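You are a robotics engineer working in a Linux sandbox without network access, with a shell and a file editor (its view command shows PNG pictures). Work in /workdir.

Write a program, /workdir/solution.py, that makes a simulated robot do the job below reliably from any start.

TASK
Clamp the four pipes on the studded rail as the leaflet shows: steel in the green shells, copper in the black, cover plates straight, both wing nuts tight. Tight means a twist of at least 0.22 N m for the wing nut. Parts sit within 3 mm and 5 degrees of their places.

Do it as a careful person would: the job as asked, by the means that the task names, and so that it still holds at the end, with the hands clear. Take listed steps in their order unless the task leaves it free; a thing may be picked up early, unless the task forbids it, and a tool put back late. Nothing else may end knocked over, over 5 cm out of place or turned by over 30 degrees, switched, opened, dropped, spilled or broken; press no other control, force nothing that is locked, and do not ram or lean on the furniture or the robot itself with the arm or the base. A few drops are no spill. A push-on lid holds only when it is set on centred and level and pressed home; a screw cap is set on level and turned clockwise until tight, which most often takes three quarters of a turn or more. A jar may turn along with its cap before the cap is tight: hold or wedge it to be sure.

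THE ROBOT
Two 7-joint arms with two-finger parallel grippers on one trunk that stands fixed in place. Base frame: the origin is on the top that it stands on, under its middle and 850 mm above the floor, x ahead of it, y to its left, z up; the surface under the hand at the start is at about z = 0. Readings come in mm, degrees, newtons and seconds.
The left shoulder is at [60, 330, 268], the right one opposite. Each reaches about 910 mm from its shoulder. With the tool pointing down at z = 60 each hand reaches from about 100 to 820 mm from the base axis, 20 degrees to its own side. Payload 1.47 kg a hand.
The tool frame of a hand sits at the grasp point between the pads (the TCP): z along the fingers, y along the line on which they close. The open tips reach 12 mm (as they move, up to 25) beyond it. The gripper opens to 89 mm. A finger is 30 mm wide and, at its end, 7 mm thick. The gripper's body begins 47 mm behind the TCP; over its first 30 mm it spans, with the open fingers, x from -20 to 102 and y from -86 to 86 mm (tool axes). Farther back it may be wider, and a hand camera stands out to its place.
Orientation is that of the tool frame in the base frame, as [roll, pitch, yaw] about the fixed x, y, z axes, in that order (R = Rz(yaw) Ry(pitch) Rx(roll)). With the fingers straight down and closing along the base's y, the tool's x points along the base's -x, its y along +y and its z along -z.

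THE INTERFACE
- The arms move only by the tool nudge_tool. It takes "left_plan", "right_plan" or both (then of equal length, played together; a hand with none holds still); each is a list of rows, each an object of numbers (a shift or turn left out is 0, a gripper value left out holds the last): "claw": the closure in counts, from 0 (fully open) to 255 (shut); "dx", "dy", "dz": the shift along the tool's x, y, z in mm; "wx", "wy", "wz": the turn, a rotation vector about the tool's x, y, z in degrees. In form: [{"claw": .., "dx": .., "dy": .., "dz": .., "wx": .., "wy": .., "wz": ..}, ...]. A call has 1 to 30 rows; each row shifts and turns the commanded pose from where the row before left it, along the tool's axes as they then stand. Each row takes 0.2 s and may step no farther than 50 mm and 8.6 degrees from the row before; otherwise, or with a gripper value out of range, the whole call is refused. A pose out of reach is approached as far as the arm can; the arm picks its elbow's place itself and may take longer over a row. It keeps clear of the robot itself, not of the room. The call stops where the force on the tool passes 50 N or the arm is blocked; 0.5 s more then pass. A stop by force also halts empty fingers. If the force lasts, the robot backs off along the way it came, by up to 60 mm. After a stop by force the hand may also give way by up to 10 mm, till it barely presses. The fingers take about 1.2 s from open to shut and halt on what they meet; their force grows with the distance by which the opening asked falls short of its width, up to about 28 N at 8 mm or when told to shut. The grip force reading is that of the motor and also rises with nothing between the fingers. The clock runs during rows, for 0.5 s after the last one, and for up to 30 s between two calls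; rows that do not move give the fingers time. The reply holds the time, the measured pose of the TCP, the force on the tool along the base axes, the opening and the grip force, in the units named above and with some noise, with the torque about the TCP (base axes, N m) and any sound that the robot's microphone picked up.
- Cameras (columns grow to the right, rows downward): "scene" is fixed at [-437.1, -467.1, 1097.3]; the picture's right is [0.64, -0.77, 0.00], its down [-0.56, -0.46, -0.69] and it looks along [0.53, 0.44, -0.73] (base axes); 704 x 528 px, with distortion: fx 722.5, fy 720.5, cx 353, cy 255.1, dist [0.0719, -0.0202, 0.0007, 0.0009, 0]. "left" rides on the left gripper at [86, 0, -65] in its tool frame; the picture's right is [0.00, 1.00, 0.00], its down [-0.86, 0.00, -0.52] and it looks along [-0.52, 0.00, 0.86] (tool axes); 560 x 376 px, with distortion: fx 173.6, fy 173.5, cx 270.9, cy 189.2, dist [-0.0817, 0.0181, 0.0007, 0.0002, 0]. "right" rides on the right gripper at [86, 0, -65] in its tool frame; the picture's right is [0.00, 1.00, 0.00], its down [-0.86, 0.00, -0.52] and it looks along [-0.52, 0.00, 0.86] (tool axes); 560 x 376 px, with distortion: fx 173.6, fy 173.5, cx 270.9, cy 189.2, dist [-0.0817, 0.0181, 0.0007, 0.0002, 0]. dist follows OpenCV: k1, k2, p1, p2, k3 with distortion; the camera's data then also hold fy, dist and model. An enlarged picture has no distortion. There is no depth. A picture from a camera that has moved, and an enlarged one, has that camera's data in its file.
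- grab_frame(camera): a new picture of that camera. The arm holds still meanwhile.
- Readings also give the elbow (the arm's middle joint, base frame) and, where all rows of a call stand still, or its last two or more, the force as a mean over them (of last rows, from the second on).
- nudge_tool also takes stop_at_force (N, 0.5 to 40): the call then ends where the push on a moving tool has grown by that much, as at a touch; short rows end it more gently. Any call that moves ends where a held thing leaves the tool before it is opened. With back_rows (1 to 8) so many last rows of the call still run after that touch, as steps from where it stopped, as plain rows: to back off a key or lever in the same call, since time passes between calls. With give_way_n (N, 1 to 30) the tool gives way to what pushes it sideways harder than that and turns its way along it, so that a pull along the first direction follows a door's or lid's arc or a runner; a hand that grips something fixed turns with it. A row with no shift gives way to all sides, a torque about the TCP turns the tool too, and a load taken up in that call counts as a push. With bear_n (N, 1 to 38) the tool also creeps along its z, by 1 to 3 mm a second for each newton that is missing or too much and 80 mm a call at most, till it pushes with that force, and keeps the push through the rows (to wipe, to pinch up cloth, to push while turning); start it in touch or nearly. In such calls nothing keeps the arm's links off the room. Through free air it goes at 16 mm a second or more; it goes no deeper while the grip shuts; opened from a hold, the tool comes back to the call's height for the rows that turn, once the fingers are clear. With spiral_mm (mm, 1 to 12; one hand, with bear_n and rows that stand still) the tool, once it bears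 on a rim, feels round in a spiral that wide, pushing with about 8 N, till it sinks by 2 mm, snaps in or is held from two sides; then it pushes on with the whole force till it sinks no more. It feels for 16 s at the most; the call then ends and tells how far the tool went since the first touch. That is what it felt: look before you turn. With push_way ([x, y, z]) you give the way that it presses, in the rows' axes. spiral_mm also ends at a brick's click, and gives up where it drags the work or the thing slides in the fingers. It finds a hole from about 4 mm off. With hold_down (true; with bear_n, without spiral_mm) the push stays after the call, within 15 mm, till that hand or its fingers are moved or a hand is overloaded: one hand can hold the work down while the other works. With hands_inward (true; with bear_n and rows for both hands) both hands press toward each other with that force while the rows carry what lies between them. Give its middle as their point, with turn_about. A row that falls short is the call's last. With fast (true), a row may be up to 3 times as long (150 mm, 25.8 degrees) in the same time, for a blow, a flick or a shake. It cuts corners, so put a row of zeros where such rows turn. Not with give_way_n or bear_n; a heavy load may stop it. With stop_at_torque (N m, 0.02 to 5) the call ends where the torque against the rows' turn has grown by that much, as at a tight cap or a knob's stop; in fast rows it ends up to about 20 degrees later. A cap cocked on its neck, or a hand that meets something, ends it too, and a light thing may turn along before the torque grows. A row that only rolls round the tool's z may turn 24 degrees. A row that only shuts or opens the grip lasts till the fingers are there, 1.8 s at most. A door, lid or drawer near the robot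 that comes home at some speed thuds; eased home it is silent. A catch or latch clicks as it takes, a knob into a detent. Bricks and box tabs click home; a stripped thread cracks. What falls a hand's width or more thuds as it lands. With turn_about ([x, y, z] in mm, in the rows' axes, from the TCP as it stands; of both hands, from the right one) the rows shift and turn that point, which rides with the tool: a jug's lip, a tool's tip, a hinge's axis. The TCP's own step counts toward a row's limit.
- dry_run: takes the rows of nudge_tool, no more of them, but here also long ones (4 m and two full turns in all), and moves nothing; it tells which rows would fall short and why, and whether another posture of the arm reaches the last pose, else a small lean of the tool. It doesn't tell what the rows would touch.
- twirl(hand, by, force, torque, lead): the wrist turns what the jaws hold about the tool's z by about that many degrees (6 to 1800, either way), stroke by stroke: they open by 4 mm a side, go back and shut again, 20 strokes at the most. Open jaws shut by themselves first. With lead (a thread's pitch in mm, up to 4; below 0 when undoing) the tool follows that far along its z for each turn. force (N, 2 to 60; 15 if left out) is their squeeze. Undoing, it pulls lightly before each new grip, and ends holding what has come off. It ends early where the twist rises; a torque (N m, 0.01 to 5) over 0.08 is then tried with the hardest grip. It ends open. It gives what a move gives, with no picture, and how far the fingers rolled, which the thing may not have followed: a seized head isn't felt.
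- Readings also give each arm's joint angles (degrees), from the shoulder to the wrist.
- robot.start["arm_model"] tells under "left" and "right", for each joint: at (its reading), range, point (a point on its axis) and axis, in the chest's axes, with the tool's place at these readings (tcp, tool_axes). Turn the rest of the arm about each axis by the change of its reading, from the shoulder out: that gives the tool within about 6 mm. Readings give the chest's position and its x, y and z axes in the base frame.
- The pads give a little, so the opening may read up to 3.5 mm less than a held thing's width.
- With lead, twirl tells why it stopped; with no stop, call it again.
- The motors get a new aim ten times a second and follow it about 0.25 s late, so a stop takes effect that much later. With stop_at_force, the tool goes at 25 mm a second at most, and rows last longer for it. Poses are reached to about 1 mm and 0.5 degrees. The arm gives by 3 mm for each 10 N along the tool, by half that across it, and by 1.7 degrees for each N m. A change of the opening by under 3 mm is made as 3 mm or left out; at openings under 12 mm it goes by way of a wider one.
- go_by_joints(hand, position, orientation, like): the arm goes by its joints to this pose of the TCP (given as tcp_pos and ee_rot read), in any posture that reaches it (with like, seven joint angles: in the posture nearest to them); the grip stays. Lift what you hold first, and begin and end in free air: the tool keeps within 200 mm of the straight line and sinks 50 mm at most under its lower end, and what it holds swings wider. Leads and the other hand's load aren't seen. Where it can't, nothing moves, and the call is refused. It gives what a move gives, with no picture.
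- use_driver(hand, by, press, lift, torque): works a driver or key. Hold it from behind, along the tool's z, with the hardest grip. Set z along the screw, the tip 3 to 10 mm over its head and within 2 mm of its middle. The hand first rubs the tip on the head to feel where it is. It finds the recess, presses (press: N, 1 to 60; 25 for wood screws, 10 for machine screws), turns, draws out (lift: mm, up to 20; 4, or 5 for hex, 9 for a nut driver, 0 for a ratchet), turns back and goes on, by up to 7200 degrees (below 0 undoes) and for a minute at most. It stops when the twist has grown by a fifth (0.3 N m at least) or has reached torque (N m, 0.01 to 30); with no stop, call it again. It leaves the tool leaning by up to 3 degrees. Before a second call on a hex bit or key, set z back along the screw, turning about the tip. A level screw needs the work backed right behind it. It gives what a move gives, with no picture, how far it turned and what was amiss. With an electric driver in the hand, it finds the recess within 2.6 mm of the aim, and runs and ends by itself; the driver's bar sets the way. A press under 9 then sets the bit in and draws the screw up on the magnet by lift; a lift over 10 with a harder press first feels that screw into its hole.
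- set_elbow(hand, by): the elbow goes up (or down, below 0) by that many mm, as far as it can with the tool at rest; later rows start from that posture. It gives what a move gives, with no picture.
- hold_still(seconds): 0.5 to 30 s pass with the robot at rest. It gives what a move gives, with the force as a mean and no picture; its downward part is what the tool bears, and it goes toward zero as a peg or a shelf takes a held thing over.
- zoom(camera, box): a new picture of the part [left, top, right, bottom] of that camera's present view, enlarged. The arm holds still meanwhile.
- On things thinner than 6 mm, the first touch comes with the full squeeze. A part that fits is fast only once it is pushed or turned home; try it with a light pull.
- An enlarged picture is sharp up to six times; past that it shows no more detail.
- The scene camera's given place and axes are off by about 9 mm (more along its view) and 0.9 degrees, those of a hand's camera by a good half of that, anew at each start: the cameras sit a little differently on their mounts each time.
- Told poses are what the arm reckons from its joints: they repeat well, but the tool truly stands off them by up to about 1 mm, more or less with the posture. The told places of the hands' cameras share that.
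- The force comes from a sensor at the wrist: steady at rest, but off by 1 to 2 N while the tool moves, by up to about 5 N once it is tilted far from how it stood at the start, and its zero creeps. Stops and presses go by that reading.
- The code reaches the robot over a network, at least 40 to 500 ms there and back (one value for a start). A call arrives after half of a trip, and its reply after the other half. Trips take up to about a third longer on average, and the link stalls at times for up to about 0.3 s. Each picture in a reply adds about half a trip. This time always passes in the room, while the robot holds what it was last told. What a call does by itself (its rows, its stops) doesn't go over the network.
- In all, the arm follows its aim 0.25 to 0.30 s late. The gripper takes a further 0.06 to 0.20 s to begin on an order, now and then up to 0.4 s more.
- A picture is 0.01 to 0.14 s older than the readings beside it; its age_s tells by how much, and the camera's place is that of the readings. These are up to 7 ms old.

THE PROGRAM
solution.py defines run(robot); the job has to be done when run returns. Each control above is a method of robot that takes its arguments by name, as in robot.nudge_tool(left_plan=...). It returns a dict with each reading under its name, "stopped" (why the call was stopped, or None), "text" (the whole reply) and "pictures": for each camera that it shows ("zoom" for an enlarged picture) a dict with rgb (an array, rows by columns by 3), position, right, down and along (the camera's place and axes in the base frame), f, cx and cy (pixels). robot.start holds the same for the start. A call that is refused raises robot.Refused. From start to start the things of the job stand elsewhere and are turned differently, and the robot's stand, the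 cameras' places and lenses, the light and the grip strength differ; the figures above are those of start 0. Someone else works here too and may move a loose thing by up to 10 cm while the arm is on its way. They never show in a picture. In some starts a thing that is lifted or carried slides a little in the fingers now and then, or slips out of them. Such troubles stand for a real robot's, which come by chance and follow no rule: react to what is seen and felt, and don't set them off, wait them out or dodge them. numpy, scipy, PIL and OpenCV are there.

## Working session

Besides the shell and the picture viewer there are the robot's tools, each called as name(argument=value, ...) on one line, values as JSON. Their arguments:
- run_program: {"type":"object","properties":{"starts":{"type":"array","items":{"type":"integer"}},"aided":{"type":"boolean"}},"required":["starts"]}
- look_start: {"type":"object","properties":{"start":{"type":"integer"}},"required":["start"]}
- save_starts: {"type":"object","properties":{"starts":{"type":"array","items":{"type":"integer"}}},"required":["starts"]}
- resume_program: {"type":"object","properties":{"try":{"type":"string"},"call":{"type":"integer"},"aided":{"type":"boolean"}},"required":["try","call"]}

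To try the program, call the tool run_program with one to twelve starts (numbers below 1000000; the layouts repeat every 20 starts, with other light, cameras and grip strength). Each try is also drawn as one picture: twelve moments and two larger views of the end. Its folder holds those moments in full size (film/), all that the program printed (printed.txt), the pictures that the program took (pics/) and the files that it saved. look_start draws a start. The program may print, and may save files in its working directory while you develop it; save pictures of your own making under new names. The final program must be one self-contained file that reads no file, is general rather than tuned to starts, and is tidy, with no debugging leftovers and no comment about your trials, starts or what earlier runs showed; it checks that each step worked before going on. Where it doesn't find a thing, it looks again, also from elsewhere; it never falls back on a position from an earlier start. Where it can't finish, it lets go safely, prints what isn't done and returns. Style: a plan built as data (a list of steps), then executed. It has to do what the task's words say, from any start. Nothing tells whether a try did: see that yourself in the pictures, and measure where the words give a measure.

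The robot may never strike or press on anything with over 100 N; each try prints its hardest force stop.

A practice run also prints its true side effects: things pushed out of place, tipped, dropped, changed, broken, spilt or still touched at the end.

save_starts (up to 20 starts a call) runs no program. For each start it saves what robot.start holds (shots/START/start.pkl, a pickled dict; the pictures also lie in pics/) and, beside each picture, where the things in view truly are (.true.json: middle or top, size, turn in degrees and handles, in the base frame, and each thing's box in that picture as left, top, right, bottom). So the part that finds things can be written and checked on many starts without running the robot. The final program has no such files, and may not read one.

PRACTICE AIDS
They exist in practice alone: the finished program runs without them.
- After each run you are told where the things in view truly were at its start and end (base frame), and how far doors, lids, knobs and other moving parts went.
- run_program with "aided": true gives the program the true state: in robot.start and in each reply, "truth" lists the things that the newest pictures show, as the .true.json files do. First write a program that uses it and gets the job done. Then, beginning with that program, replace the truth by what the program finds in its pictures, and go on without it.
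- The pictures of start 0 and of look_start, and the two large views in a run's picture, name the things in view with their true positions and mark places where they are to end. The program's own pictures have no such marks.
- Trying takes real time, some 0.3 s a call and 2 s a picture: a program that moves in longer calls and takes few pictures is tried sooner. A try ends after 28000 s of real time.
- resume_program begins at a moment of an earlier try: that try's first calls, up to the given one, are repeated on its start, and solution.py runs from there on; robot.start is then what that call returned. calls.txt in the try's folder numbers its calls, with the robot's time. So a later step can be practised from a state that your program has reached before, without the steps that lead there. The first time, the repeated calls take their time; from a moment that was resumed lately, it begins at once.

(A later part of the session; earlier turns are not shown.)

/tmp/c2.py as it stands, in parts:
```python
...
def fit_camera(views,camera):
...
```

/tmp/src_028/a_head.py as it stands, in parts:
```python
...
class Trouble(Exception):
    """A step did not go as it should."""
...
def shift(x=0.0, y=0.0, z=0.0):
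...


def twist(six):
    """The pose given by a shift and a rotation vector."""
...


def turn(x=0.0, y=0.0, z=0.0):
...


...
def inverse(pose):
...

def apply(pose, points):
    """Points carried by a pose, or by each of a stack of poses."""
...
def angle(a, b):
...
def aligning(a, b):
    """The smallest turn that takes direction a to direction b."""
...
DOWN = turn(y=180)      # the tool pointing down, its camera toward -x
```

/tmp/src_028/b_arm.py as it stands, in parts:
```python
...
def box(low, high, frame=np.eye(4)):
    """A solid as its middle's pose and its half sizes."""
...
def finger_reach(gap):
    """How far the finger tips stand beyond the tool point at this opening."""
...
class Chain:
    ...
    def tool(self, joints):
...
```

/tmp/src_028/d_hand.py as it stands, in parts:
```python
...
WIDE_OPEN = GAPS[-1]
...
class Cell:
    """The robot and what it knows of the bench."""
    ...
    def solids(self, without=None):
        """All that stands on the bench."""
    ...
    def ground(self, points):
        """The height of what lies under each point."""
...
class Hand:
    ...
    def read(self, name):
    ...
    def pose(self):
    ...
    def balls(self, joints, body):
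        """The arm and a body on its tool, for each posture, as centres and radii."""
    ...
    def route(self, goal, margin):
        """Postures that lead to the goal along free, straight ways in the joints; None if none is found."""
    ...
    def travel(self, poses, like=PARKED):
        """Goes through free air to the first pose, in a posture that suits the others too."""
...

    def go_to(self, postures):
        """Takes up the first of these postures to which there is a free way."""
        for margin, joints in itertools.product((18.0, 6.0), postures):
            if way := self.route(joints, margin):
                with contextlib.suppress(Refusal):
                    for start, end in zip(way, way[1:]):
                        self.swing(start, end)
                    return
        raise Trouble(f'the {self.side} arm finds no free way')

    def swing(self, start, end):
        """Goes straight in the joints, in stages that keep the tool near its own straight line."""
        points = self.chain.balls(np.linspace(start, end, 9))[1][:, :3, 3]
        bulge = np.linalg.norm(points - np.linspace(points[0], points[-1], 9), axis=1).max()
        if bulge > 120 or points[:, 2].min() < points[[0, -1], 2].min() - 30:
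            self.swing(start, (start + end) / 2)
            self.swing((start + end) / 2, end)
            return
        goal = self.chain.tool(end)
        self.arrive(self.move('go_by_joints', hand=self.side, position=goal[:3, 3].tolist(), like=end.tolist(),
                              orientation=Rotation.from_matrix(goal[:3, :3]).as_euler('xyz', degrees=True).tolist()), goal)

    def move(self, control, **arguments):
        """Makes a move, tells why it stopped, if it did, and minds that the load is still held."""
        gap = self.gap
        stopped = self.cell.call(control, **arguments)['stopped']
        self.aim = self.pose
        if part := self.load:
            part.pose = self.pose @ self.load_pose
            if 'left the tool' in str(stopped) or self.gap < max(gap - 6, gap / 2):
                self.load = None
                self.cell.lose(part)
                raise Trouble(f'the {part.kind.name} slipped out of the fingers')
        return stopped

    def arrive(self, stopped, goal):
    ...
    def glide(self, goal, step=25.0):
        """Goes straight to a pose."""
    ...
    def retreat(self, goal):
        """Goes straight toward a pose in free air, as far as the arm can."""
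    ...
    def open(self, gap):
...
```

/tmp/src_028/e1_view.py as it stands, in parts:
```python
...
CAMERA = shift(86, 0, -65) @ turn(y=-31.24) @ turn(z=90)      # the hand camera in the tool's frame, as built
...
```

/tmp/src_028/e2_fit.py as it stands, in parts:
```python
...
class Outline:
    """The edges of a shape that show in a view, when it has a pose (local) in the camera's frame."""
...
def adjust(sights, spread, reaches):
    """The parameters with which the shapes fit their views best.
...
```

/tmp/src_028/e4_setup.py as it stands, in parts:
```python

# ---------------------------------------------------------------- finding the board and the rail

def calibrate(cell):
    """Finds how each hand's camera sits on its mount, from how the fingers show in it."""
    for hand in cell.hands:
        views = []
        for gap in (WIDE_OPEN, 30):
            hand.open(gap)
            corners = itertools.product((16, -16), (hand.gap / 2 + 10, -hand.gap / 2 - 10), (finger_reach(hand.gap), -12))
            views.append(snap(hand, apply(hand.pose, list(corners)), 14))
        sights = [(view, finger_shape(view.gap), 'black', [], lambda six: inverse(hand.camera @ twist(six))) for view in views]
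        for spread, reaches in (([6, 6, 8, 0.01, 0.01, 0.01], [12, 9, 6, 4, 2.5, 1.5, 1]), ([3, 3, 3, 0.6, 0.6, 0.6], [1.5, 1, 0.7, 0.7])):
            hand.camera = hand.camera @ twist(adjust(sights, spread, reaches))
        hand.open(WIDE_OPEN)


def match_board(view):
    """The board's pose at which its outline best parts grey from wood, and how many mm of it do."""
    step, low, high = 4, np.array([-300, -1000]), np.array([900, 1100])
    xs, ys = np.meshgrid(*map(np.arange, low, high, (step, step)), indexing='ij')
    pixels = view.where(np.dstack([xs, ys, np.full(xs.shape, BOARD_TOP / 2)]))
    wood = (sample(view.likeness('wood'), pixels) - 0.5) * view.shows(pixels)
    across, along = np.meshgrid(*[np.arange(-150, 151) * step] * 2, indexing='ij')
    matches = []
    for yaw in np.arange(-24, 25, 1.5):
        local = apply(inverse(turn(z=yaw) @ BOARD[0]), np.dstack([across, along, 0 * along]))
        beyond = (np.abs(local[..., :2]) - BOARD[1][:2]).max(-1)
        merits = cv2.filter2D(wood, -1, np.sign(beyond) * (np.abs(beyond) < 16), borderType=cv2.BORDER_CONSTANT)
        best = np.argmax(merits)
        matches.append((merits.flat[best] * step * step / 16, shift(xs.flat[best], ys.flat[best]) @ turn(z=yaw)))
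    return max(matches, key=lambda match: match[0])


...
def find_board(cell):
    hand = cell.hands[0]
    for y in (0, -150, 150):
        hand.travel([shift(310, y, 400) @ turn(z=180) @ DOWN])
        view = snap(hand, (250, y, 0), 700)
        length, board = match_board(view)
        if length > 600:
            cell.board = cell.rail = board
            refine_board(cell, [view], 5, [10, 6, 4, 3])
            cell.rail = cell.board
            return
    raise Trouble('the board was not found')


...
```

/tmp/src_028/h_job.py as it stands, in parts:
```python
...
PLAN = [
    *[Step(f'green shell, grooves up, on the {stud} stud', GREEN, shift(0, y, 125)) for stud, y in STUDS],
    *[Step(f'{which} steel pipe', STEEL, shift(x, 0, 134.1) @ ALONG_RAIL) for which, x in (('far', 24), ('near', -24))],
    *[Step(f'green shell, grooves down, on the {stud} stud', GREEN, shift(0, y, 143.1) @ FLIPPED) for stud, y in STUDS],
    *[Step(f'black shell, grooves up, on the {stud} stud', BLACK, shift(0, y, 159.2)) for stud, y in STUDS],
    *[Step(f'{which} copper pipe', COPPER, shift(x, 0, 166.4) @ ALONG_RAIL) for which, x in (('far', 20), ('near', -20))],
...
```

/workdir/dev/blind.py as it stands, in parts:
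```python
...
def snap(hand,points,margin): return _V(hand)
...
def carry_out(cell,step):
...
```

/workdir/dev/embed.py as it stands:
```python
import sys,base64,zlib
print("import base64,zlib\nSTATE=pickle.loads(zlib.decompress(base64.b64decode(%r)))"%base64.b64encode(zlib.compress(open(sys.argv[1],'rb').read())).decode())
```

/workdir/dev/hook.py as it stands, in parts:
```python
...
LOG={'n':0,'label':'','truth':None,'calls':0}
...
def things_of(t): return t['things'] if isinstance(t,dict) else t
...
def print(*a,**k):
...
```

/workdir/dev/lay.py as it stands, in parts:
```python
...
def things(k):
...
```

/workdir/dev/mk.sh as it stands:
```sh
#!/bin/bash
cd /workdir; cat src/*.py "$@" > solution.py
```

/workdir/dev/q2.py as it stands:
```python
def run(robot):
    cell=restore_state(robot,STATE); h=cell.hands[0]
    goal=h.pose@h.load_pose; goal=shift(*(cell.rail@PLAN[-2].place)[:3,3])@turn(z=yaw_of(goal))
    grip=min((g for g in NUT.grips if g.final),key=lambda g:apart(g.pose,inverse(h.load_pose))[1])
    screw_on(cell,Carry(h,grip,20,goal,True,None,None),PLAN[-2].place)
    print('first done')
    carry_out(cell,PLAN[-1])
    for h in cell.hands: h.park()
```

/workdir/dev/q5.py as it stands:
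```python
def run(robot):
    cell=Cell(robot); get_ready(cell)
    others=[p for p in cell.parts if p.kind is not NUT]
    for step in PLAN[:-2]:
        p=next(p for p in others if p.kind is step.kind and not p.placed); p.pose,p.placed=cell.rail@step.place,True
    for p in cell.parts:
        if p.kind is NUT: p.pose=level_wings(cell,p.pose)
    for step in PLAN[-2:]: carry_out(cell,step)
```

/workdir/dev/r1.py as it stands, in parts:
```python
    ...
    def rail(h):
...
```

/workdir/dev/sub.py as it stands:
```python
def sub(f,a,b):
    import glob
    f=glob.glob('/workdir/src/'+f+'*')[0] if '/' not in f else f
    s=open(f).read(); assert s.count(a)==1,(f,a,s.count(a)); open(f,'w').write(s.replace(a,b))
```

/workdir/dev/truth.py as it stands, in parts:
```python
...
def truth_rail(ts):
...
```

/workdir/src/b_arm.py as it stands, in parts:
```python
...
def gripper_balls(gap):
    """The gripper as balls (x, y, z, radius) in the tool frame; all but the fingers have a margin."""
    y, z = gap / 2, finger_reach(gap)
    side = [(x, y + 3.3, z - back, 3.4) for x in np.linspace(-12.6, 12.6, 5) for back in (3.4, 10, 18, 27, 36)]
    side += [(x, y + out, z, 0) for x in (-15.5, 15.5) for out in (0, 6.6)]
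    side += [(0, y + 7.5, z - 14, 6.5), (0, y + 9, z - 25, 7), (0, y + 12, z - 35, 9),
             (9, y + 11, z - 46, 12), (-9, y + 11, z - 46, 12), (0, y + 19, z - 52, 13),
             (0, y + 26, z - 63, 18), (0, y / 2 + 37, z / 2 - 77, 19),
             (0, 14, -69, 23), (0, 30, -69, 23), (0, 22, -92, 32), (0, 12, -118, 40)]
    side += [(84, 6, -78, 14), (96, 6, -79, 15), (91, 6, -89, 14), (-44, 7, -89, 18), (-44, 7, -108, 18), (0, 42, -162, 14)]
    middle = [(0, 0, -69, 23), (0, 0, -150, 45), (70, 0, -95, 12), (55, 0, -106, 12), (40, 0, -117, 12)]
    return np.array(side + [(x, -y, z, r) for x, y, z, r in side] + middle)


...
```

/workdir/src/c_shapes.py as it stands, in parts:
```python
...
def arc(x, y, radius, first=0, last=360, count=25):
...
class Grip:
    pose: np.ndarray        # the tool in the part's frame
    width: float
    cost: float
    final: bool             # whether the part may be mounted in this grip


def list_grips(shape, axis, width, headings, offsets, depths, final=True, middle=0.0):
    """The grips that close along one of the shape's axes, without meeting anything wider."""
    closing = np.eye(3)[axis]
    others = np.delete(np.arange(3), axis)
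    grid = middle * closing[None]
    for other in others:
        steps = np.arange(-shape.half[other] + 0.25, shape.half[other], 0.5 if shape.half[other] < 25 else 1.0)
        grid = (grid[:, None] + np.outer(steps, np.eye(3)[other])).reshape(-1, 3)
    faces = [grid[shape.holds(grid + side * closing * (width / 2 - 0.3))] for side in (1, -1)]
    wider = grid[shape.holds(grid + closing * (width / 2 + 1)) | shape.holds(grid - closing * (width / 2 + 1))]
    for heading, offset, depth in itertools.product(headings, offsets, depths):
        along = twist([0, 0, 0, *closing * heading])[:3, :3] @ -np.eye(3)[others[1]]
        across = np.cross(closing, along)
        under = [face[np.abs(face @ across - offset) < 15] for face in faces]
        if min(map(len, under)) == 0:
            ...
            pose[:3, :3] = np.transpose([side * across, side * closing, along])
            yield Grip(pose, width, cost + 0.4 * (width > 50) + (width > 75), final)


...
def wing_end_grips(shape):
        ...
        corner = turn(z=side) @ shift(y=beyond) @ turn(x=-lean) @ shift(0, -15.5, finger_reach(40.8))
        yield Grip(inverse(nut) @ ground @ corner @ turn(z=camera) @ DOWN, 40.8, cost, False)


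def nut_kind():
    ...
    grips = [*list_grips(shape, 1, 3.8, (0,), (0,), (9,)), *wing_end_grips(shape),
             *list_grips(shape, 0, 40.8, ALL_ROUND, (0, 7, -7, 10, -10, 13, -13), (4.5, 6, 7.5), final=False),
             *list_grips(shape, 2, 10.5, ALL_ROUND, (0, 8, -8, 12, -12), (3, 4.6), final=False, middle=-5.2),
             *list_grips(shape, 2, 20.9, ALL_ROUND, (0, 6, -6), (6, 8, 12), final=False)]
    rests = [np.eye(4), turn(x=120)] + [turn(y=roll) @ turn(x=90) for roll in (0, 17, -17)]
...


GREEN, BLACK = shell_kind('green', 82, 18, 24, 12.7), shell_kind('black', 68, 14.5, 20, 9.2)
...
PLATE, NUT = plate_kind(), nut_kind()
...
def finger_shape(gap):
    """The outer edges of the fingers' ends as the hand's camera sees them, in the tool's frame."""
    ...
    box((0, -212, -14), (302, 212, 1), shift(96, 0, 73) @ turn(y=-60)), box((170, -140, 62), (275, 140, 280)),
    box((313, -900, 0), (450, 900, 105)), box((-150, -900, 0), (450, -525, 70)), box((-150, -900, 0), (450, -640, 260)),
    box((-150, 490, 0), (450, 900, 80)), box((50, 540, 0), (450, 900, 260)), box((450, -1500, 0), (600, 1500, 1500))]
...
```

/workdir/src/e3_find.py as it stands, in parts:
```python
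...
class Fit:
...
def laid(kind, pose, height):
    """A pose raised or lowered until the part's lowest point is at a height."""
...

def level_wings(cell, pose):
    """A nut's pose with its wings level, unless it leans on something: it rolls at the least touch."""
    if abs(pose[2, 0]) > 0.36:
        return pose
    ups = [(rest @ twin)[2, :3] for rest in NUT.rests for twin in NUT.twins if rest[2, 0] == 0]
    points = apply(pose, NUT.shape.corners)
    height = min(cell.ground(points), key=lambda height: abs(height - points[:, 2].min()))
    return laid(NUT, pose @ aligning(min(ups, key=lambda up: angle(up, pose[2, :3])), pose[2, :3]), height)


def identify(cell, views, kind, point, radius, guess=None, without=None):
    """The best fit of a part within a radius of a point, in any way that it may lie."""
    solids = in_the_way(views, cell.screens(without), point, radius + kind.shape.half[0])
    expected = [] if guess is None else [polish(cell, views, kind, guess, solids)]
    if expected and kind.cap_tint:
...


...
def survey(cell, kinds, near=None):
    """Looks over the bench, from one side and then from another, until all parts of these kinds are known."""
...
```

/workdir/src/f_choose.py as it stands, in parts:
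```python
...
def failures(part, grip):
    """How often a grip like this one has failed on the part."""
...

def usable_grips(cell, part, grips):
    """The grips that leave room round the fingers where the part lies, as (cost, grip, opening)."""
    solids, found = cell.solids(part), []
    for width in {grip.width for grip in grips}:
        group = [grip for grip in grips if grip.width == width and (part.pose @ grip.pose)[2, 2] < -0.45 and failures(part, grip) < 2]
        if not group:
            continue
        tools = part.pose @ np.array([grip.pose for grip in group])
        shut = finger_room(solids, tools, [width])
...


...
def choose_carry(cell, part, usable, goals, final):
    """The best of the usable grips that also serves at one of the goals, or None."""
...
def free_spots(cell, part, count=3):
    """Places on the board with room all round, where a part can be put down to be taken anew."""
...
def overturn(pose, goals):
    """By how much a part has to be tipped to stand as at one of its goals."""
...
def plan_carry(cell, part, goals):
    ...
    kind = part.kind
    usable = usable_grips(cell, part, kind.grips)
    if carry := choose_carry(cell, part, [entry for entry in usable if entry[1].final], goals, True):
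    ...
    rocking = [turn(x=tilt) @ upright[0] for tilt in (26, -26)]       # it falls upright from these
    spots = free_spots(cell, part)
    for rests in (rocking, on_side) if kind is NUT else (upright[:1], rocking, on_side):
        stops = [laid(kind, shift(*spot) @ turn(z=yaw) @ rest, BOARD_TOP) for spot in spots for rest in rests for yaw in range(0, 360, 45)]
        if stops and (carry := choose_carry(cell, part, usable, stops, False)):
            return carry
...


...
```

```bash
cd /workdir && cat > /tmp/c4.py <<'E'
exec(open('/workdir/dev/load.py').read())
for k in range(20):
    ts=lay.things(k); rail=truth_rail(ts)
    print(k,rail[:2,3],*['| %s yaw %s tilt %s'%((np.array(t['centre'])-rail[:3,3]).round(),t['yaw'],t['tilt']) for t in ts if t['name'].startswith('wing')])
E
python3 /tmp/c4.py; cat dev/truth.py; cat dev/nutdry.sh; cat dev/dry.py | head -40
```

```text
0 [235. 250.] | [ 268. -322.   20.] yaw 8.0 tilt 90 | [ 192. -435.   10.] yaw 98.0 tilt 87
1 [235. 150.] | [ 250. -286.   20.] yaw 23.0 tilt 90 | [ 133. -436.    9.] yaw -138.0 tilt 80
2 [235. 250.] | [ 230. -435.   10.] yaw 100.0 tilt 86 | [ 253. -301.   20.] yaw 3.0 tilt 90
3 [235. 150.] | [ 169. -438.    9.] yaw 146.0 tilt 83 | [ 261. -415.   20.] yaw 60.0 tilt 90
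4 [235. 150.] | [ 259. -421.   20.] yaw -20.0 tilt 90 | [ 153. -380.   20.] yaw 17.0 tilt 90
5 [285. 100.] | [ 186. -389.   20.] yaw -175.0 tilt 90 | [ 245. -239.   20.] yaw -33.0 tilt 90
6 [285. 200.] | [ 256. -416.   20.] yaw -61.0 tilt 90 | [ 267. -356.   20.] yaw 152.0 tilt 90
7 [285.  50.] | [  33. -264.   20.] yaw 49.0 tilt 90 | [ 219. -226.   20.] yaw 178.0 tilt 90
8 [235. 250.] | [ 240. -396.   20.] yaw -61.0 tilt 90 | [  50. -256.   20.] yaw -115.0 tilt 90
9 [285. 100.] | [  33. -245.   20.] yaw 18.0 tilt 90 | [ 280. -332.   20.] yaw 88.0 tilt 90
10 [285. 150.] | [ -23. -439.    8.] yaw 47.0 tilt 90 | [ 260. -354.   20.] yaw 143.0 tilt 90
11 [235. 150.] | [ 245. -284.   20.] yaw -141.0 tilt 90 | [-120. -301.    8.] yaw -56.0 tilt 90
12 [285.  50.] | [ 262. -286.   20.] yaw -99.0 tilt 90 | [ 269. -368.   20.] yaw 116.0 tilt 90
13 [285. 100.] | [ 256. -394.   20.] yaw -117.0 tilt 90 | [ 186. -445.    7.] yaw 44.0 tilt 119
14 [235. 250.] | [ 247. -313.   20.] yaw -14.0 tilt 90 | [  48. -254.   20.] yaw 144.0 tilt 90
15 [285. 100.] | [ 198. -436.   10.] yaw -92.0 tilt 89 | [ 241. -377.   20.] yaw 148.0 tilt 90
16 [235. 150.] | [  63. -432.    9.] yaw -166.0 tilt 79 | [ 282. -241.   20.] yaw -117.0 tilt 90
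17 [285. 150.] | [  89. -434.    9.] yaw -174.0 tilt 82 | [  50. -155.   20.] yaw 179.0 tilt 90
18 [285. 100.] | [ 248. -248.   20.] yaw 18.0 tilt 90 | [ 125. -421.   20.] yaw -127.0 tilt 90
19 [235. 150.] | [  38. -251.   20.] yaw 52.0 tilt 90 | [ 275. -307.   20.] yaw 82.0 tilt 90
KINDS={'green clamp shell':GREEN,'black clamp shell':BLACK,'steel pipe':STEEL,'copper pipe':COPPER,'cover plate':PLATE,'wing nut':NUT}
def truth_rail(ts):
    p=max([t['centre'] for t in ts if t['name']=='cover plate'],key=lambda c:c[1]); return shift(p[0]-155,p[1]+265,0)
def truth_part(t,rail,sign=1):
    k=KINDS[t['name']]; c=np.array(t['centre'],float); rel=c-rail[:3,3]
    if k in (GREEN,BLACK,PLATE):
        R=turn(z=t['yaw']+90)
        if t['tilt']>170: R=R@turn(x=180)
        elif t['tilt']>2:
            R=(turn(y=-t['tilt']) if rel[0]<-90 else turn(x=t['tilt']))@R
        if t['tilt'] in (0,180): c[2]=t['foot_top_z'][0]+k.shape.half[2]
    elif k is NUT:
        roll=np.degrees(np.arcsin((np.ptp(t['foot_top_z'])-16)/41))*1.07 if t['tilt']>45 else 0
        R=turn(z=t['yaw'])@turn(y=roll*(1 if np.sin(np.radians(t['yaw']))<0 else -1))@turn(x=sign*t['tilt'])
    else: R=turn(z=t['yaw']); c[2]=20+k.shape.half[2]
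    return Part(k,shift(*c)@R)
cd /workdir
one(){ DRY=/tmp/dry$1 timeout 1500 python3 dev/dry.py $1 hook.py blind.py q5.py > /tmp/dry_$1.txt 2>&1; }; export -f one
printf '%s\n' "$@" | xargs -P2 -I{} bash -c 'one {}'; for k in "$@"; do echo "== $k"; cat /tmp/dry_$k.txt | cut -c1-150; grep " take \| rake " /tmp/dry$k/log.txt | grep -v FINAL | sed 's/wing nut//' | cut -c1-150; done
# run a dev script on the kinematic stand-in: dry.py layout files...
import sys,os
exec(open('/workdir/dev/load.py').read()); exec(open('/workdir/dev/fake.py').read())
import shutil; D=os.environ.get('DRY','/tmp/dry'); shutil.rmtree(D,ignore_errors=True); os.makedirs(D); os.chdir(D)
LOG={'n':0,'label':'','truth':lay.things(int(sys.argv[1])),'calls':0}
for f in sys.argv[2:]: exec(compile(open('/workdir/dev/'+f).read(),f,'exec'))
run(Fake(int(sys.argv[1])))
```

```bash
cd /workdir && cp -r src /tmp/src_029 && cat > /tmp/e1.py <<'E'
exec(open('dev/sub.py').read())
import re
s=open('src/e4_setup.py').read()
a=s.index('def calibrate'); b=s.index('def match_board')
s=s[:a]+'''def fit_camera(views, camera):
    """The camera's place on the tool, near a guess, from which the fingers would show as they do."""
    shapes = [finger_shape(view.gap) for view in views]
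    for spread, reaches in (([6, 6, 8, 0.01, 0.01, 0.01], [9, 6, 4, 2.5, 1.5, 1]), ([3, 3, 3, 0.6, 0.6, 0.6], [1.5, 1, 0.7, 0.7])):
        sights = [(view, shape, 'black', [], lambda six: inverse(camera @ twist(six))) for view, shape in zip(views, shapes)]
        camera = camera @ twist(adjust(sights, spread, reaches))
    outlines = [Outline(view, shape, inverse(camera)) for view, shape in zip(views, shapes)]
    evidence = sum(outline.evidence('black') for outline in outlines)
    return Fit(evidence / (sum(outline.weights.sum() for outline in outlines) + 1), evidence, camera)


def calibrate(hand):
    """Finds how a hand's camera sits on its mount; where the fingers show poorly, against another background."""
    guesses = [CAMERA] + [CAMERA @ shift(x, y, z) for x, y in arc(0, 0, 8, count=7) for z in (-7, 7)]
    fits = []
    for yaw in (None, 180, 0):
        if yaw is not None:
            hand.travel([shift(320, hand.chain.points[0, 1] / 2, CLEAR_HEIGHT) @ turn(z=yaw) @ DOWN])
        views = []
        for gap in (30, WIDE_OPEN):
            hand.open(gap)
            corners = itertools.product((16, -16), (hand.gap / 2 + 10, -hand.gap / 2 - 10), (finger_reach(hand.gap), -12))
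            views.append(snap(hand, apply(hand.pose, list(corners)), 14))
        fits += [fit_camera(views, guess) for guess in guesses]
        best = max(fits, key=lambda fit: fit.quality)
        if best.quality > 0.45:
            break
    if best.quality < 0.2:
        raise Trouble(f'the {hand.side} camera does not show its fingers')
    hand.camera = best.pose


'''+s[b:]
s=s.replace("    calibrate(cell)\n","""    for hand in cell.hands:
        hand.retreat(shift(z=max(CLEAR_HEIGHT - hand.aim[2, 3], 0)) @ hand.aim)
    for hand in cell.hands:
        calibrate(hand)
""").replace("shift(310, y, 400)","shift(310, y, CLEAR_HEIGHT)")
s=s.replace("# ---------------------------------------------------------------- finding the board and the rail\n","# ---------------------------------------------------------------- finding the board and the rail\n\nCLEAR_HEIGHT = 400.0        # at this height the fingers are above all that stands on the bench\n\n")
open('src/e4_setup.py','w').write(s)

s=open('src/e3_find.py').read()
a=s.index('def level_wings'); b=s.index('def identify')
s=s[:a]+'''def level_wings(cell, pose):
    """A nut's pose with its wings as level as the ground lets them be: it rolls at the least touch."""
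    ups = [(rest @ twin)[2, :3] for rest in NUT.rests for twin in NUT.twins if rest[2, 0] == 0]
    level = pose @ aligning(min(ups, key=lambda up: angle(up, pose[2, :3])), pose[2, :3])
    height = cell.ground(pose[:3, 3] + [(*edge, 0) for edge in arc(0, 0, 4)]).max()
    for roll in sorted(range(-36, 37, 3), key=abs):
        trial = laid(NUT, level @ turn(z=roll), height)
        points = apply(trial, NUT.shape.points)
        if (points[:, 2] > cell.ground(points) - 0.5).all():
            return trial
    return pose


'''+s[b:]
open('src/e3_find.py','w').write(s)

sub('c_',"""    final: bool             # whether the part may be mounted in this grip
""","""    final: bool             # whether the part may be mounted in this grip
    up: np.ndarray = None   # for a grip that suits only one way of lying, the part's upward direction then
""")
sub('c_',"def list_grips(shape, axis, width, headings, offsets, depths, final=True, middle=0.0):","def list_grips(shape, axis, width, headings, offsets, depths, final=True, middle=0.0, risk=0.0):")
sub('c_',"yield Grip(pose, width, cost + 0.4","yield Grip(pose, width, cost + risk + 0.4")
sub('c_',"40.8, cost, False)","40.8, cost, False, nut[2, :3])")
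sub('c_',"(4.5, 6, 7.5), final=False)","(4.5, 6, 7.5), final=False, risk=3)")
sub('c_',"(6, 8, 12), final=False)","(6, 8, 12), final=False, risk=4)")
sub('c_',"box((313, -900","box((311, -900")
sub('b_',"(0, y + 26, z - 63, 18)","(0, y + 26, z - 63, 19.5)")
sub('f_',"""    solids, found = cell.solids(part), []
    for width in {grip.width for grip in grips}:
        group = [grip for grip in grips if grip.width == width and (part.pose @ grip.pose)[2, 2] < -0.45 and failures(part, grip) < 2]
        if not group:
            continue
""","""    solids, found = cell.solids(part), []
    grips = [grip for grip in part.kind.grips if (part.pose @ grip.pose)[2, 2] < -0.45 and failures(part, grip) < 2
             and (grip.up is None or angle(grip.up, part.pose[2, :3]) < 10)]
    for width in {grip.width for grip in grips}:
        group = [grip for grip in grips if grip.width == width]
""")
sub('f_',"def usable_grips(cell, part, grips):","def usable_grips(cell, part):")
sub('f_',"usable_grips(cell, part, kind.grips)","usable_grips(cell, part)")
sub('f_',"""    spots = free_spots(cell, part)
    for rests in (rocking, on_side) if kind is NUT else (upright[:1], rocking, on_side):
""","""    stages = [(upright[:1], usable), (rocking, usable), (on_side, usable)]
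    if kind is NUT and overturn(part.pose, goals) > 45:
        stages = [(rocking, [entry for entry in usable if entry[1].up is not None]), (on_side, usable)]
    spots = free_spots(cell, part)
    for rests, grips in stages:
""")
sub('f_',"choose_carry(cell, part, usable, stops, False)","choose_carry(cell, part, grips, stops, False)")

s=open('src/d_hand.py').read()
a=s.index('    def go_to'); b=s.index('    def move')
s=s[:a]+'''    def go_to(self, postures):
        """Takes up the first of these postures to which there is a free way."""
        for margin, joints in itertools.product((18.0, 6.0), postures):
            if way := self.route(joints, margin):
                for start, end in zip(way, way[1:]):
                    self.swing(start, end)
                return
        raise Trouble(f'the {self.side} arm finds no free way')

    def swing(self, start, end):
        """Goes straight in the joints, in stages that keep the tool near its own straight line and that the robot accepts."""
        points, goal = self.chain.balls(np.linspace(start, end, 9))[1][:, :3, 3], self.chain.tool(end)
        bulge = np.linalg.norm(points - np.linspace(points[0], points[-1], 9), axis=1).max()
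        if bulge < 120 and points[:, 2].min() > points[[0, -1], 2].min() - 30:
            with contextlib.suppress(Refusal):
                angles = Rotation.from_matrix(goal[:3, :3]).as_euler('xyz', degrees=True)
                return self.arrive(self.move('go_by_joints', hand=self.side, position=goal[:3, 3].tolist(),
                                             orientation=angles.tolist(), like=end.tolist()), goal)
        if np.abs(end - start).max() < 20:
            return self.glide(goal)
        self.swing(start, (start + end) / 2)
        self.swing((start + end) / 2, end)

'''+s[b:]
open('src/d_hand.py','w').write(s)
E
python3 /tmp/e1.py; cat > dev/q4.py <<'E'
class Ready(Exception): pass
_cp=choose_part
def choose_part(cell,step):
    part,m=_cp(cell,step)
    if isinstance(m,Carry) and m.final: LOG['ready']=part; raise Ready
    return part,m
def run(robot):
    cell=Cell(robot)
    for hand in cell.hands: hand.retreat(shift(z=max(CLEAR_HEIGHT - hand.aim[2, 3], 0)) @ hand.aim)
    for hand in cell.hands: calibrate(hand)
    ts=things_of(robot.start['truth']); p=max([t['centre'] for t in ts if t['name']=='cover plate'],key=lambda c:c[1]); cell.board=cell.rail=shift(p[0]-155,p[1]+265,0)
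    survey(cell,[PLATE,GREEN,BLACK,NUT]); done=[]
    for step in PLAN[-2:]:
        try: carry_out(cell,step,8)
        except Ready: done.append(LOG['ready']); done[-1].placed=True; print('ready')
        except Trouble as t: print('FAILED',t)
E
cat dev/blind.py dev/q5.py; grep -n "usable_grips" dev/*.py | cut -c1-100
```

```text
# perception replaced by the model, for checking the logic and the ways offline
class _V:
    def __init__(s,hand): s.hand=hand; s.name='-'
def snap(hand,points,margin): return _V(hand)
def get_ready(cell):
    ts=things_of(cell.robot.start['truth']); cell.board=cell.rail=truth_rail(ts); cell.parts=[truth_part(t,cell.rail) for t in ts]
def identify(cell,views,kind,point,radius,guess=None,without=None):
    if kind is NUT and 1<angle(guess[:3,2],UP)<35: guess=laid(kind,guess@aligning(UP,guess[2,:3]),12)
    return Fit(1,1,guess)
def fit_on_rail(cell,view,part,pose): return Fit(1,1,pose)
def fit_rail(cell,views,rail,*a): return Fit(1,1,rail)
def seen_in_hand(hand): return hand.load_pose
def feed_over_stud(hand,goal): hand.glide(goal@inverse(hand.load_pose))
_g=grasp
def grasp(hand,part,grip): LOG['width']=grip.width; _g(hand,part,grip)
def _nut(cell,carry,place):
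    h=carry.hand; p=h.load; h.glide(carry.goal@inverse(h.load_pose)); release(h); p.pose=carry.goal; p.placed=True
for _s in PLAN[-2:]: _s.mount=_nut
_co=carry_out
def carry_out(cell,step):
    try: _co(cell,step,6)
    except Trouble as e:
        survey(cell,[]); p=min((p for p in cell.parts if p.kind is step.kind and not p.placed),key=lambda p:overturn(p.pose,step.goals(cell))); print('FAILED',step.words,p.pose[:3,3]-cell.rail[:3,3]); p.pose=step.goals(cell)[0]; p.placed=True
def sink(hand,goal,distance): hand.glide(goal@inverse(hand.load_pose))
_lo=lay_on
def lay_on2(cell,carry,place):
    h=carry.hand; p=h.load; h.glide(carry.goal@inverse(h.load_pose)); release(h); p.pose=carry.goal; p.placed=True
for _s in PLAN: _s.mount=lay_on2
def survey(cell,kinds,near=None): cell.parts+=LOG.pop('lost',[])
def _lose(cell,p): cell.parts.remove(p); LOG.setdefault('lost',[]).append(p)
Cell.lose=_lose
_do=rake_out
def rake_out(cell,part,d):
    LOG['width']=0; _do(cell,part,d); print('rake',part.kind.name,d.way.round())
    if cell.ground(part.pose[:3,3])==0:
        ups=[(r@t)[2,:3] for r in part.kind.rests for t in part.kind.twins]; up=min(ups,key=lambda u:angle(u,part.pose[2,:3])); part.pose=laid(part.kind,part.pose@aligning(up,part.pose[2,:3]),0)
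def run(robot):
    cell=Cell(robot); get_ready(cell)
    others=[p for p in cell.parts if p.kind is not NUT]
    for step in PLAN[:-2]:
        p=next(p for p in others if p.kind is step.kind and not p.placed); p.pose,p.placed=cell.rail@step.place,True
    for p in cell.parts:
        if p.kind is NUT: p.pose=level_wings(cell,p.pose)
    for step in PLAN[-2:]: carry_out(cell,step)
dev/r3.py:6:        c=choose_carry(cell,part,[e for e in usable_grips(cell,part,kind.grips) if e[1].
```

```bash
cd /workdir && time bash dev/nutdry.sh 0 1 3 5 7 13 15 16 17 18 2>&1 | cut -c1-140
```

```text
== 0
 take 0  [ 192. -435.   10.] right stage w 10.5 o 18 at [ 0.   3.1 -5.2] lean 24 -> 0 goal [  30. -310.   20.] tip 90
 take 12  [ 268. -322.   20.] right stage w 10.5 o 26 at [-8.   3.1 -5.2] lean 0 -> 0 goal [ -45. -220.   20.] tip 90
 take 26  [  30. -310.   20.] right stage w 40.8 o 57 at [-0.  -7.3 11.5] lean 0 -> 64 goal [  30.  -385.    24.9] tip 26
 take 53  [ -45. -220.   20.] right stage w 40.8 o 49 at [ 0.  -7.3 -3.5] lean 0 -> 0 goal [  30. -310.   20.] tip 90
 take 65  [  30. -310.   20.] right stage w 40.8 o 57 at [-0.  -7.3 11.5] lean 0 -> 64 goal [  30.  -385.    24.9] tip 26
== 1
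 take 0  [ 133. -436.   10.] right stage w 10.5 o 26 at [10.7  6.4 -5.2] lean 9 -> 15 goal [  30. -310.   20.] tip 90
 take 13  [  30. -310.   20.] right stage w 40.8 o 57 at [-0.  -7.3 11.5] lean 0 -> 64 goal [  30.  -310.    24.9] tip 26
 take 40  [ 250. -286.   20.] right stage w 10.5 o 26 at [ 0.   3.1 -5.2] lean 0 -> 0 goal [  30. -310.   20.] tip 90
 take 53  [  30. -310.   20.] right stage w 40.8 o 57 at [-0.  -7.3 11.5] lean 0 -> 64 goal [  30.  -310.    24.9] tip 26
== 3
 take 0  [ 169.  -438.     9.1] right stage w 10.5 o 26 at [ 0.   3.1 -5.2] lean 21 -> 0 goal [  30. -310.   20.] tip 90
 take 12  [ 261. -415.   20.] right stage w 40.8 o 57 at [ 0.  -7.3 -3.5] lean 0 -> 0 goal [ -45. -220.   20.] tip 90
 take 24  [  30. -310.   20.] right stage w 40.8 o 57 at [-0.  -7.3 11.5] lean 0 -> 64 goal [  30.  -325.    24.9] tip 26
 take 50  [ -45. -220.   20.] right stage w 40.8 o 57 at [-0.  -7.3 11.5] lean 0 -> 64 goal [  30.  -310.    24.9] tip 26
== 5
 take 0  [ 186. -389.   20.] right stage w 40.8 o 57 at [-0.  -7.3 11.5] lean 0 -> 64 goal [  30.  -310.    24.9] tip 26
 take 28  [ 245. -239.   20.] right stage w 40.8 o 57 at [ 0.   3.7 -7. ] lean 45 -> 19 goal [  30.  -310.    24.9] tip 26
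== 7
 take 0  [  33. -264.   20.] right stage w 40.8 o 57 at [-0.  -7.3 11.5] lean 0 -> 64 goal [ -15.  -250.    24.9] tip 26
 take 29  [ 219. -226.   20.] right stage w 40.8 o 57 at [ 0.   8.7 11. ] lean 60 -> 60 goal [ -15. -250.   20.] tip 90
 take 44  [ -15. -250.   20.] right stage w 40.8 o 57 at [-0.  -7.3 11.5] lean 0 -> 64 goal [ -15.  -250.    24.9] tip 26
== 13
 take 0  [ 256. -394.   20.] right stage w 40.8 o 57 at [-0.  -7.3 11.5] lean 0 -> 64 goal [  30.  -310.    24.9] tip 26
 take 28  [ 186. -445.    7.] right stage w 10.5 o 26 at [ 0.   3.1 -5.2] lean 30 -> 0 goal [  30. -310.   20.] tip 90
 take 41  [  30. -310.   20.] right stage w 40.8 o 57 at [-0.  -7.3 11.5] lean 0 -> 64 goal [  30.  -310.    24.9] tip 26
== 15
 take 0  [ 198.  -436.     9.1] right stage w 10.5 o 26 at [ 0.   3.1 -5.2] lean 21 -> 0 goal [  30. -310.   20.] tip 90
 take 12  [ 241. -377.   20.] right stage w 40.8 o 49 at [ 0.  -7.3  4.5] lean 0 -> 64 goal [ -60.  -385.    24.9] tip 26
 take 38  [  30. -310.   20.] right stage w 40.8 o 57 at [-0.  -7.3 11.5] lean 0 -> 64 goal [  30.  -310.    24.9] tip 26
== 16
39 wing nut tight on the right stud: no wing nut can be taken
39 wing nut tight on the right stud: no wing nut can be taken
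39 wing nut tight on the right stud: no wing nut can be taken
39 wing nut tight on the right stud: no wing nut can be taken
39 wing nut tight on the right stud: no wing nut can be taken
39 wing nut tight on the right stud: no wing nut can be taken
39 FAILED wing nut tight on the right stud [ 282. -241.   20.]
 take 0  [  63. -432.   10.] left stage w 10.5 o 18 at [10.7  6.4 -5.2] lean 9 -> 15 goal [  30. -310.   20.] tip 90
 take 13  [  30. -310.   20.] left stage w 40.8 o 57 at [-0.  -7.3 11.5] lean 0 -> 64 goal [  30.  -310.    24.9] tip 26
== 17
 take 0  [  89.  -434.     9.1] left stage w 10.5 o 18 at [10.7  6.4 -5.2] lean 6 -> 15 goal [  30. -310.   20.] tip 90
 take 13  [  30. -310.   20.] right stage w 40.8 o 57 at [-0.  -7.3 11.5] lean 0 -> 64 goal [  30.  -310.    24.9] tip 26
 take 40  [  50. -155.   20.] right stage w 10.5 o 26 at [-12.    3.1  -5.2] lean 0 -> 0 goal [  30. -310.   20.] tip 90
 take 54  [  30. -310.   20.] left stage w 40.8 o 57 at [-0.  -7.3 11.5] lean 0 -> 64 goal [  30.  -310.    24.9] tip 26
== 18
36 rake wing nut [-26. -15.   0.]
 take 0  [ 125. -421.   20.] right stage w 40.8 o 57 at [-0.  -7.3 11.5] lean 0 -> 64 goal [  30.  -310.    24.9] tip 26
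 rake 28  [ 248. -248.   20.] right by [-26. -15.   0.] tool z [ 0.25  0.43 -0.87] y [0.43 0.75 0.5 ] tip z 14.0
## 36 call 39 rake  [-26. -15.   0.]
 take 39  [ 222. -263.   20.] right stage w 40.8 o 57 at [-0.  -7.3 11.5] lean 0 -> 64 goal [  30.  -310.    24.9] tip 26
real	1m45.434s
user	2m45.418s
sys	0m10.293s
```

```bash
cd /workdir && python3 dev/embed.py runs/022_start45/s323_nut.pkl > dev/state.py; dev/mk.sh dev/hook.py dev/state.py dev/q2.py; python3 -c "import ast;ast.parse(open('solution.py').read())"
```

```text
(no output)
```

resume_program(try="022_start45", call=323, aided=true)

```text
start 45: the program crashed; ended at 653 s after 17 calls; force stops 0; side effects: pc nut0 is still touched; picture: runs/030_start45/film.png
truly, at the start (base frame, mm): green clamp shell middle [175.0, 171.0, 20.0], turned -112.0 degrees; green clamp shell middle [240.0, -150.0, 21.0], turned -90.0 degrees; green clamp shell middle [240.0, -220.0, 21.0], turned -90.0 degrees; green clamp shell middle [240.0, -290.0, 21.0], turned -90.0 degrees; steel pipe middle [340.0, 345.0, 32.0], turned 0.0 degrees; steel pipe middle [340.0, 401.0, 32.0], turned 0.0 degrees; black clamp shell middle [200.0, 17.0, 19.0], turned -13.0 degrees; black clamp shell middle [312.0, -63.0, 19.0], turned -159.0 degrees; black clamp shell middle [341.0, -220.0, 19.0], turned -90.0 degrees; black clamp shell middle [341.0, -290.0, 19.0], turned -90.0 degrees; copper pipe middle [340.0, 454.0, 29.0], turned 0.0 degrees; copper pipe middle [340.0, 504.0, 29.0], turned 0.0 degrees; cover plate middle [440.0, -165.0, 24.0], turned -90.0 degrees; cover plate middle [440.0, -230.0, 24.0], turned -90.0 degrees; wing nut middle [471.0, -289.0, 20.0], turned -175.0 degrees; wing nut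 middle [530.0, -139.0, 20.0], turned -33.0 degrees
truly, at the end (base frame, mm): green clamp shell middle [286.0, 39.0, 125.0], turned 89.0 degrees; green clamp shell middle [289.0, 164.0, 125.0], turned 89.0 degrees; green clamp shell middle [286.0, 39.0, 143.0], turned -91.0 degrees; green clamp shell middle [289.0, 164.0, 143.0], turned 89.0 degrees; steel pipe middle [312.0, 102.0, 134.0], turned -91.0 degrees; steel pipe middle [264.0, 102.0, 134.0], turned -91.0 degrees; black clamp shell middle [286.0, 39.0, 159.0], turned 89.0 degrees; black clamp shell middle [289.0, 164.0, 159.0], turned -91.0 degrees; black clamp shell middle [286.0, 40.0, 174.0], turned -91.0 degrees; black clamp shell middle [289.0, 164.0, 174.0], turned -91.0 degrees; copper pipe middle [307.0, 102.0, 166.0], turned -91.0 degrees; copper pipe middle [267.0, 103.0, 166.0], turned -91.0 degrees; cover plate middle [286.0, 39.0, 183.0], turned 89.0 degrees; cover plate middle [288.0, 164.0, 183.0], turned 89.0 degrees; wing nut middle [290.0, 169.0, 219.0], turned 0.0 degrees; studded rail middle [287.0, 101.0, 104.0], turned -91.0 degrees
Traceback (most recent call last):
  File "solution.py", line 2031, in run
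    screw_on(cell,Carry(h,grip,20,goal,True,None,None),PLAN[-2].place)
    ~~~~~~~~^^^^^^^^^^^^^^^^^^^^^^^^^^^^^^^^^^^^^^^^^^^^^^^^^^^^^^^^^^
  File "solution.py", line 1819, in screw_on
    nut.pose, nut.placed = start_thread(hand, carry.goal), True
                           ~~~~~~~~~~~~^^^^^^^^^^^^^^^^^^
  File "solution.py", line 1813, in start_thread
    raise Trouble('the thread did not take')
<run_path>.Trouble: the thread did not take
```

```bash
cd /workdir && cat runs/030_start45/log.txt | cut -c1-200; cat runs/030_start45/moves.txt | cut -c1-140; echo; grep move runs/026_start45/log.txt | head -12 | cut -c1-200
```

```text
    move 325 {'bear_n': 4} [-0.9 -1.1 -6.9] turn -0 gap 4 F [-1.1 -1.6  3.8] T [-0.07 -0.05 -0.02] 2.7s 
    move 326 {'bear_n': 5} [ 1.1  0.2 -0.9] turn -180 gap 4 F [-0.1 -0.7  4.5] T [-0.05 -0.05  0.04] 5.7s 
    move 327 {} [0.1 0.3 0. ] turn -0 gap 4 F [-2.6 -7.1  3.4] T [-0.12 -0.04  0.02] 2.0s 
    move 330 {'bear_n': 4} [ 0.6  0.8 -1.3] turn -0 gap 4 F [-1.7 -0.8  4.9] T [-0.03 -0.03  0.  ] 2.7s 
    move 331 {'bear_n': 5, 'spiral_mm': 3} [ 1.7  0.2 -2.9] turn 0 gap 4 F [-1.   0.   0.4] T [ 0.01 -0.15  0.02] 6.5s stopped in row 2 (right hand): it sank and bears again, or is held fro
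    move 332 {'bear_n': 5} [ 1.2 -0.6 -0.8] turn -180 gap 4 F [0.3 0.  3.2] T [ 0.04 -0.25  0.04] 5.5s 
    move 333 {} [0.1 0.2 0. ] turn 0 gap 4 F [-1.4 -5.1  2.4] T [-0.01 -0.11  0.04] 2.0s 
    move 336 {'bear_n': 4} [-0.1  0.5 -4.2] turn -0 gap 4 F [-0.5 -0.4  4.4] T [ 0.   -0.16  0.01] 2.7s 
    move 337 {'bear_n': 5, 'spiral_mm': 3} [ 2.3 -1.7 -2.7] turn -0 gap 4 F [-0.2 -0.2  0.1] T [ 0.03 -0.1   0.01] 8.1s stopped in row 2 (right hand): it sank and bears again, or is held fro
    move 338 {'bear_n': 5} [ 1.2  0.6 -0.8] turn -180 gap 4 F [-0.5 -0.2  3.5] T [ 0.04 -0.23  0.05] 5.6s 
    move 339 {} [0.  0.2 0. ] turn -0 gap 4 F [-2.  -4.9  1.7] T [-0.07 -0.12  0.04] 2.0s 
324 586 r nudge [  46.   15.   22.   99.   -6.   68. -110.] [285.7 163.8 235.6] 3.9 [-0.7  0.  -0.4] 
325 589 r nudge bear_n [  45.   15.   22.  100.   -6.   67. -110.] [284.8 162.7 228.7] 3.9 [-1.1 -1.6  3.8] 
326 594 r nudge bear_n [ 59.  14.   7. 100.  -2.  66.  67.] [285.9 162.9 227.8] 3.9 [-0.1 -0.7  4.5] 
327 596 r nudge [59. 14.  7. 99. -2. 67. 67.] [286.  163.2 227.8] 3.9 [-2.6 -7.1  3.4] 
328 602 r nudge [  41.   15.   28.   99.   -8.   67. -109.] [286.5 165.9 238.4] 3.9 [-0.4 -0.3 -0.5] 
329 603 r nudge [  41.   15.   28.   98.   -8.   68. -109.] [284.6 162.5 233.5] 3.9 [-0.6  0.  -0.3] 
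330 606 r nudge bear_n [  41.   16.   28.   98.   -8.   68. -109.] [285.2 163.3 232.2] 3.9 [-1.7 -0.8  4.9] 
331 612 r nudge bear_n spiral [  41.   16.   28.   98.   -8.   68. -109.] [286.9 163.5 229.3] 3.9 [-1.   0.   0.4] stopped in row 2 (right h
332 618 r nudge bear_n [ 56.  14.  11. 100.  -3.  66.  67.] [288.1 162.9 228.5] 3.9 [0.3 0.  3.2] 
333 620 r nudge [ 56.  14.  11. 100.  -3.  66.  67.] [288.2 163.1 228.5] 3.9 [-1.4 -5.1  2.4] 
334 627 r nudge [  38.   17.   32.   97.   -9.   69. -109.] [287.9 164.  235.7] 3.9 [-0.4  0.  -0.6] 
335 629 r nudge [  38.   16.   32.   98.   -9.   69. -108.] [286.  164.1 237.1] 3.9 [-0.4 -0.1 -0.5] 
336 631 r nudge bear_n [  38.   16.   32.   99.   -9.   68. -108.] [285.9 164.6 232.9] 3.9 [-0.5 -0.4  4.4] 
337 639 r nudge bear_n spiral [  36.   16.   32.  100.   -8.   66. -109.] [288.2 162.9 230.2] 3.9 [-0.2 -0.2  0.1] stopped in row 2 (right h
338 645 r nudge bear_n [53. 15. 14. 98. -5. 68. 68.] [289.4 163.5 229.4] 3.9 [-0.5 -0.2  3.5] 
339 647 r nudge [53. 15. 14. 98. -5. 68. 68.] [289.4 163.7 229.4] 3.9 [-2.  -4.9  1.7] 
340 653 r nudge [  34.   16.   35.   98.   -9.   67. -109.] [289.8 167.6 241. ] 3.9 [0.6 0.4 0.9] 

    move 325 {'bear_n': 4} [-0.9 -1.1 -6.9] turn -0 gap 4 F [-1.1 -1.6  3.8] T [-0.07 -0.05 -0.02] 2.7s 
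    move 326 {'bear_n': 5} [ 1.1  0.2 -0.9] turn 180 gap 4 F [ 0.  -0.7  4.7] T [-0.04 -0.05  0.03] 5.6s 
    move 327 {} [-0.5  0.1  0.1] turn 0 gap 4 F [ 2.2  5.5 -8.1] T [ 0.19 -0.15  0.03] 2.1s 
    move 332 {'stop_at_torque': 0.13} [-0.5  0.1 -0.6] turn 180 gap 4 F [-0.1  0.6 -0.4] T [ 0.01 -0.19  0.03] 5.3s 
    move 337 {'stop_at_torque': 0.13} [-0.9 -0.1 -0.5] turn 180 gap 4 F [-2.3  2.  -0.4] T [ 0.02 -0.09  0.04] 4.4s 
    move 342 {'stop_at_torque': 0.13} [-1.2  0.  -0.7] turn -180 gap 4 F [-3.3 -1.7 -0.2] T [ 0.05 -0.01  0.04] 4.4s 
    move 347 {'stop_at_torque': 0.13} [-1.2  0.2 -0.7] turn -180 gap 4 F [-2.9 -0.9 -0.2] T [0.   0.02 0.01] 4.4s 
    move 352 {'stop_at_torque': 0.13} [-1.5  0.  -0.6] turn -180 gap 4 F [-2.2  1.5 -0.5] T [ 0.1  -0.08  0.03] 4.7s 
    move 357 {'stop_at_torque': 0.13} [-0.4 -0.2 -0.5] turn 180 gap 4 F [-0.3  0.3 -0.4] T [ 0.12 -0.15  0.02] 5.1s 
    move 362 {'stop_at_torque': 0.13} [-0.8 -0.2 -0.7] turn 180 gap 4 F [-3.6 -0.9 -0.2] T [-0.01  0.09  0.03] 4.4s 
    move 367 {'stop_at_torque': 0.13} [-1.5  0.2 -0.5] turn -180 gap 4 F [-2.9 -1.8  0.4] T [ 0.01 -0.03  0.04] 4.4s 
    move 372 {'stop_at_torque': 0.13} [-0.7 -0.2 -0.5] turn -180 gap 4 F [-2.5 -2.5 -0.6] T [ 0.03 -0.04  0.04] 4.4s 
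```

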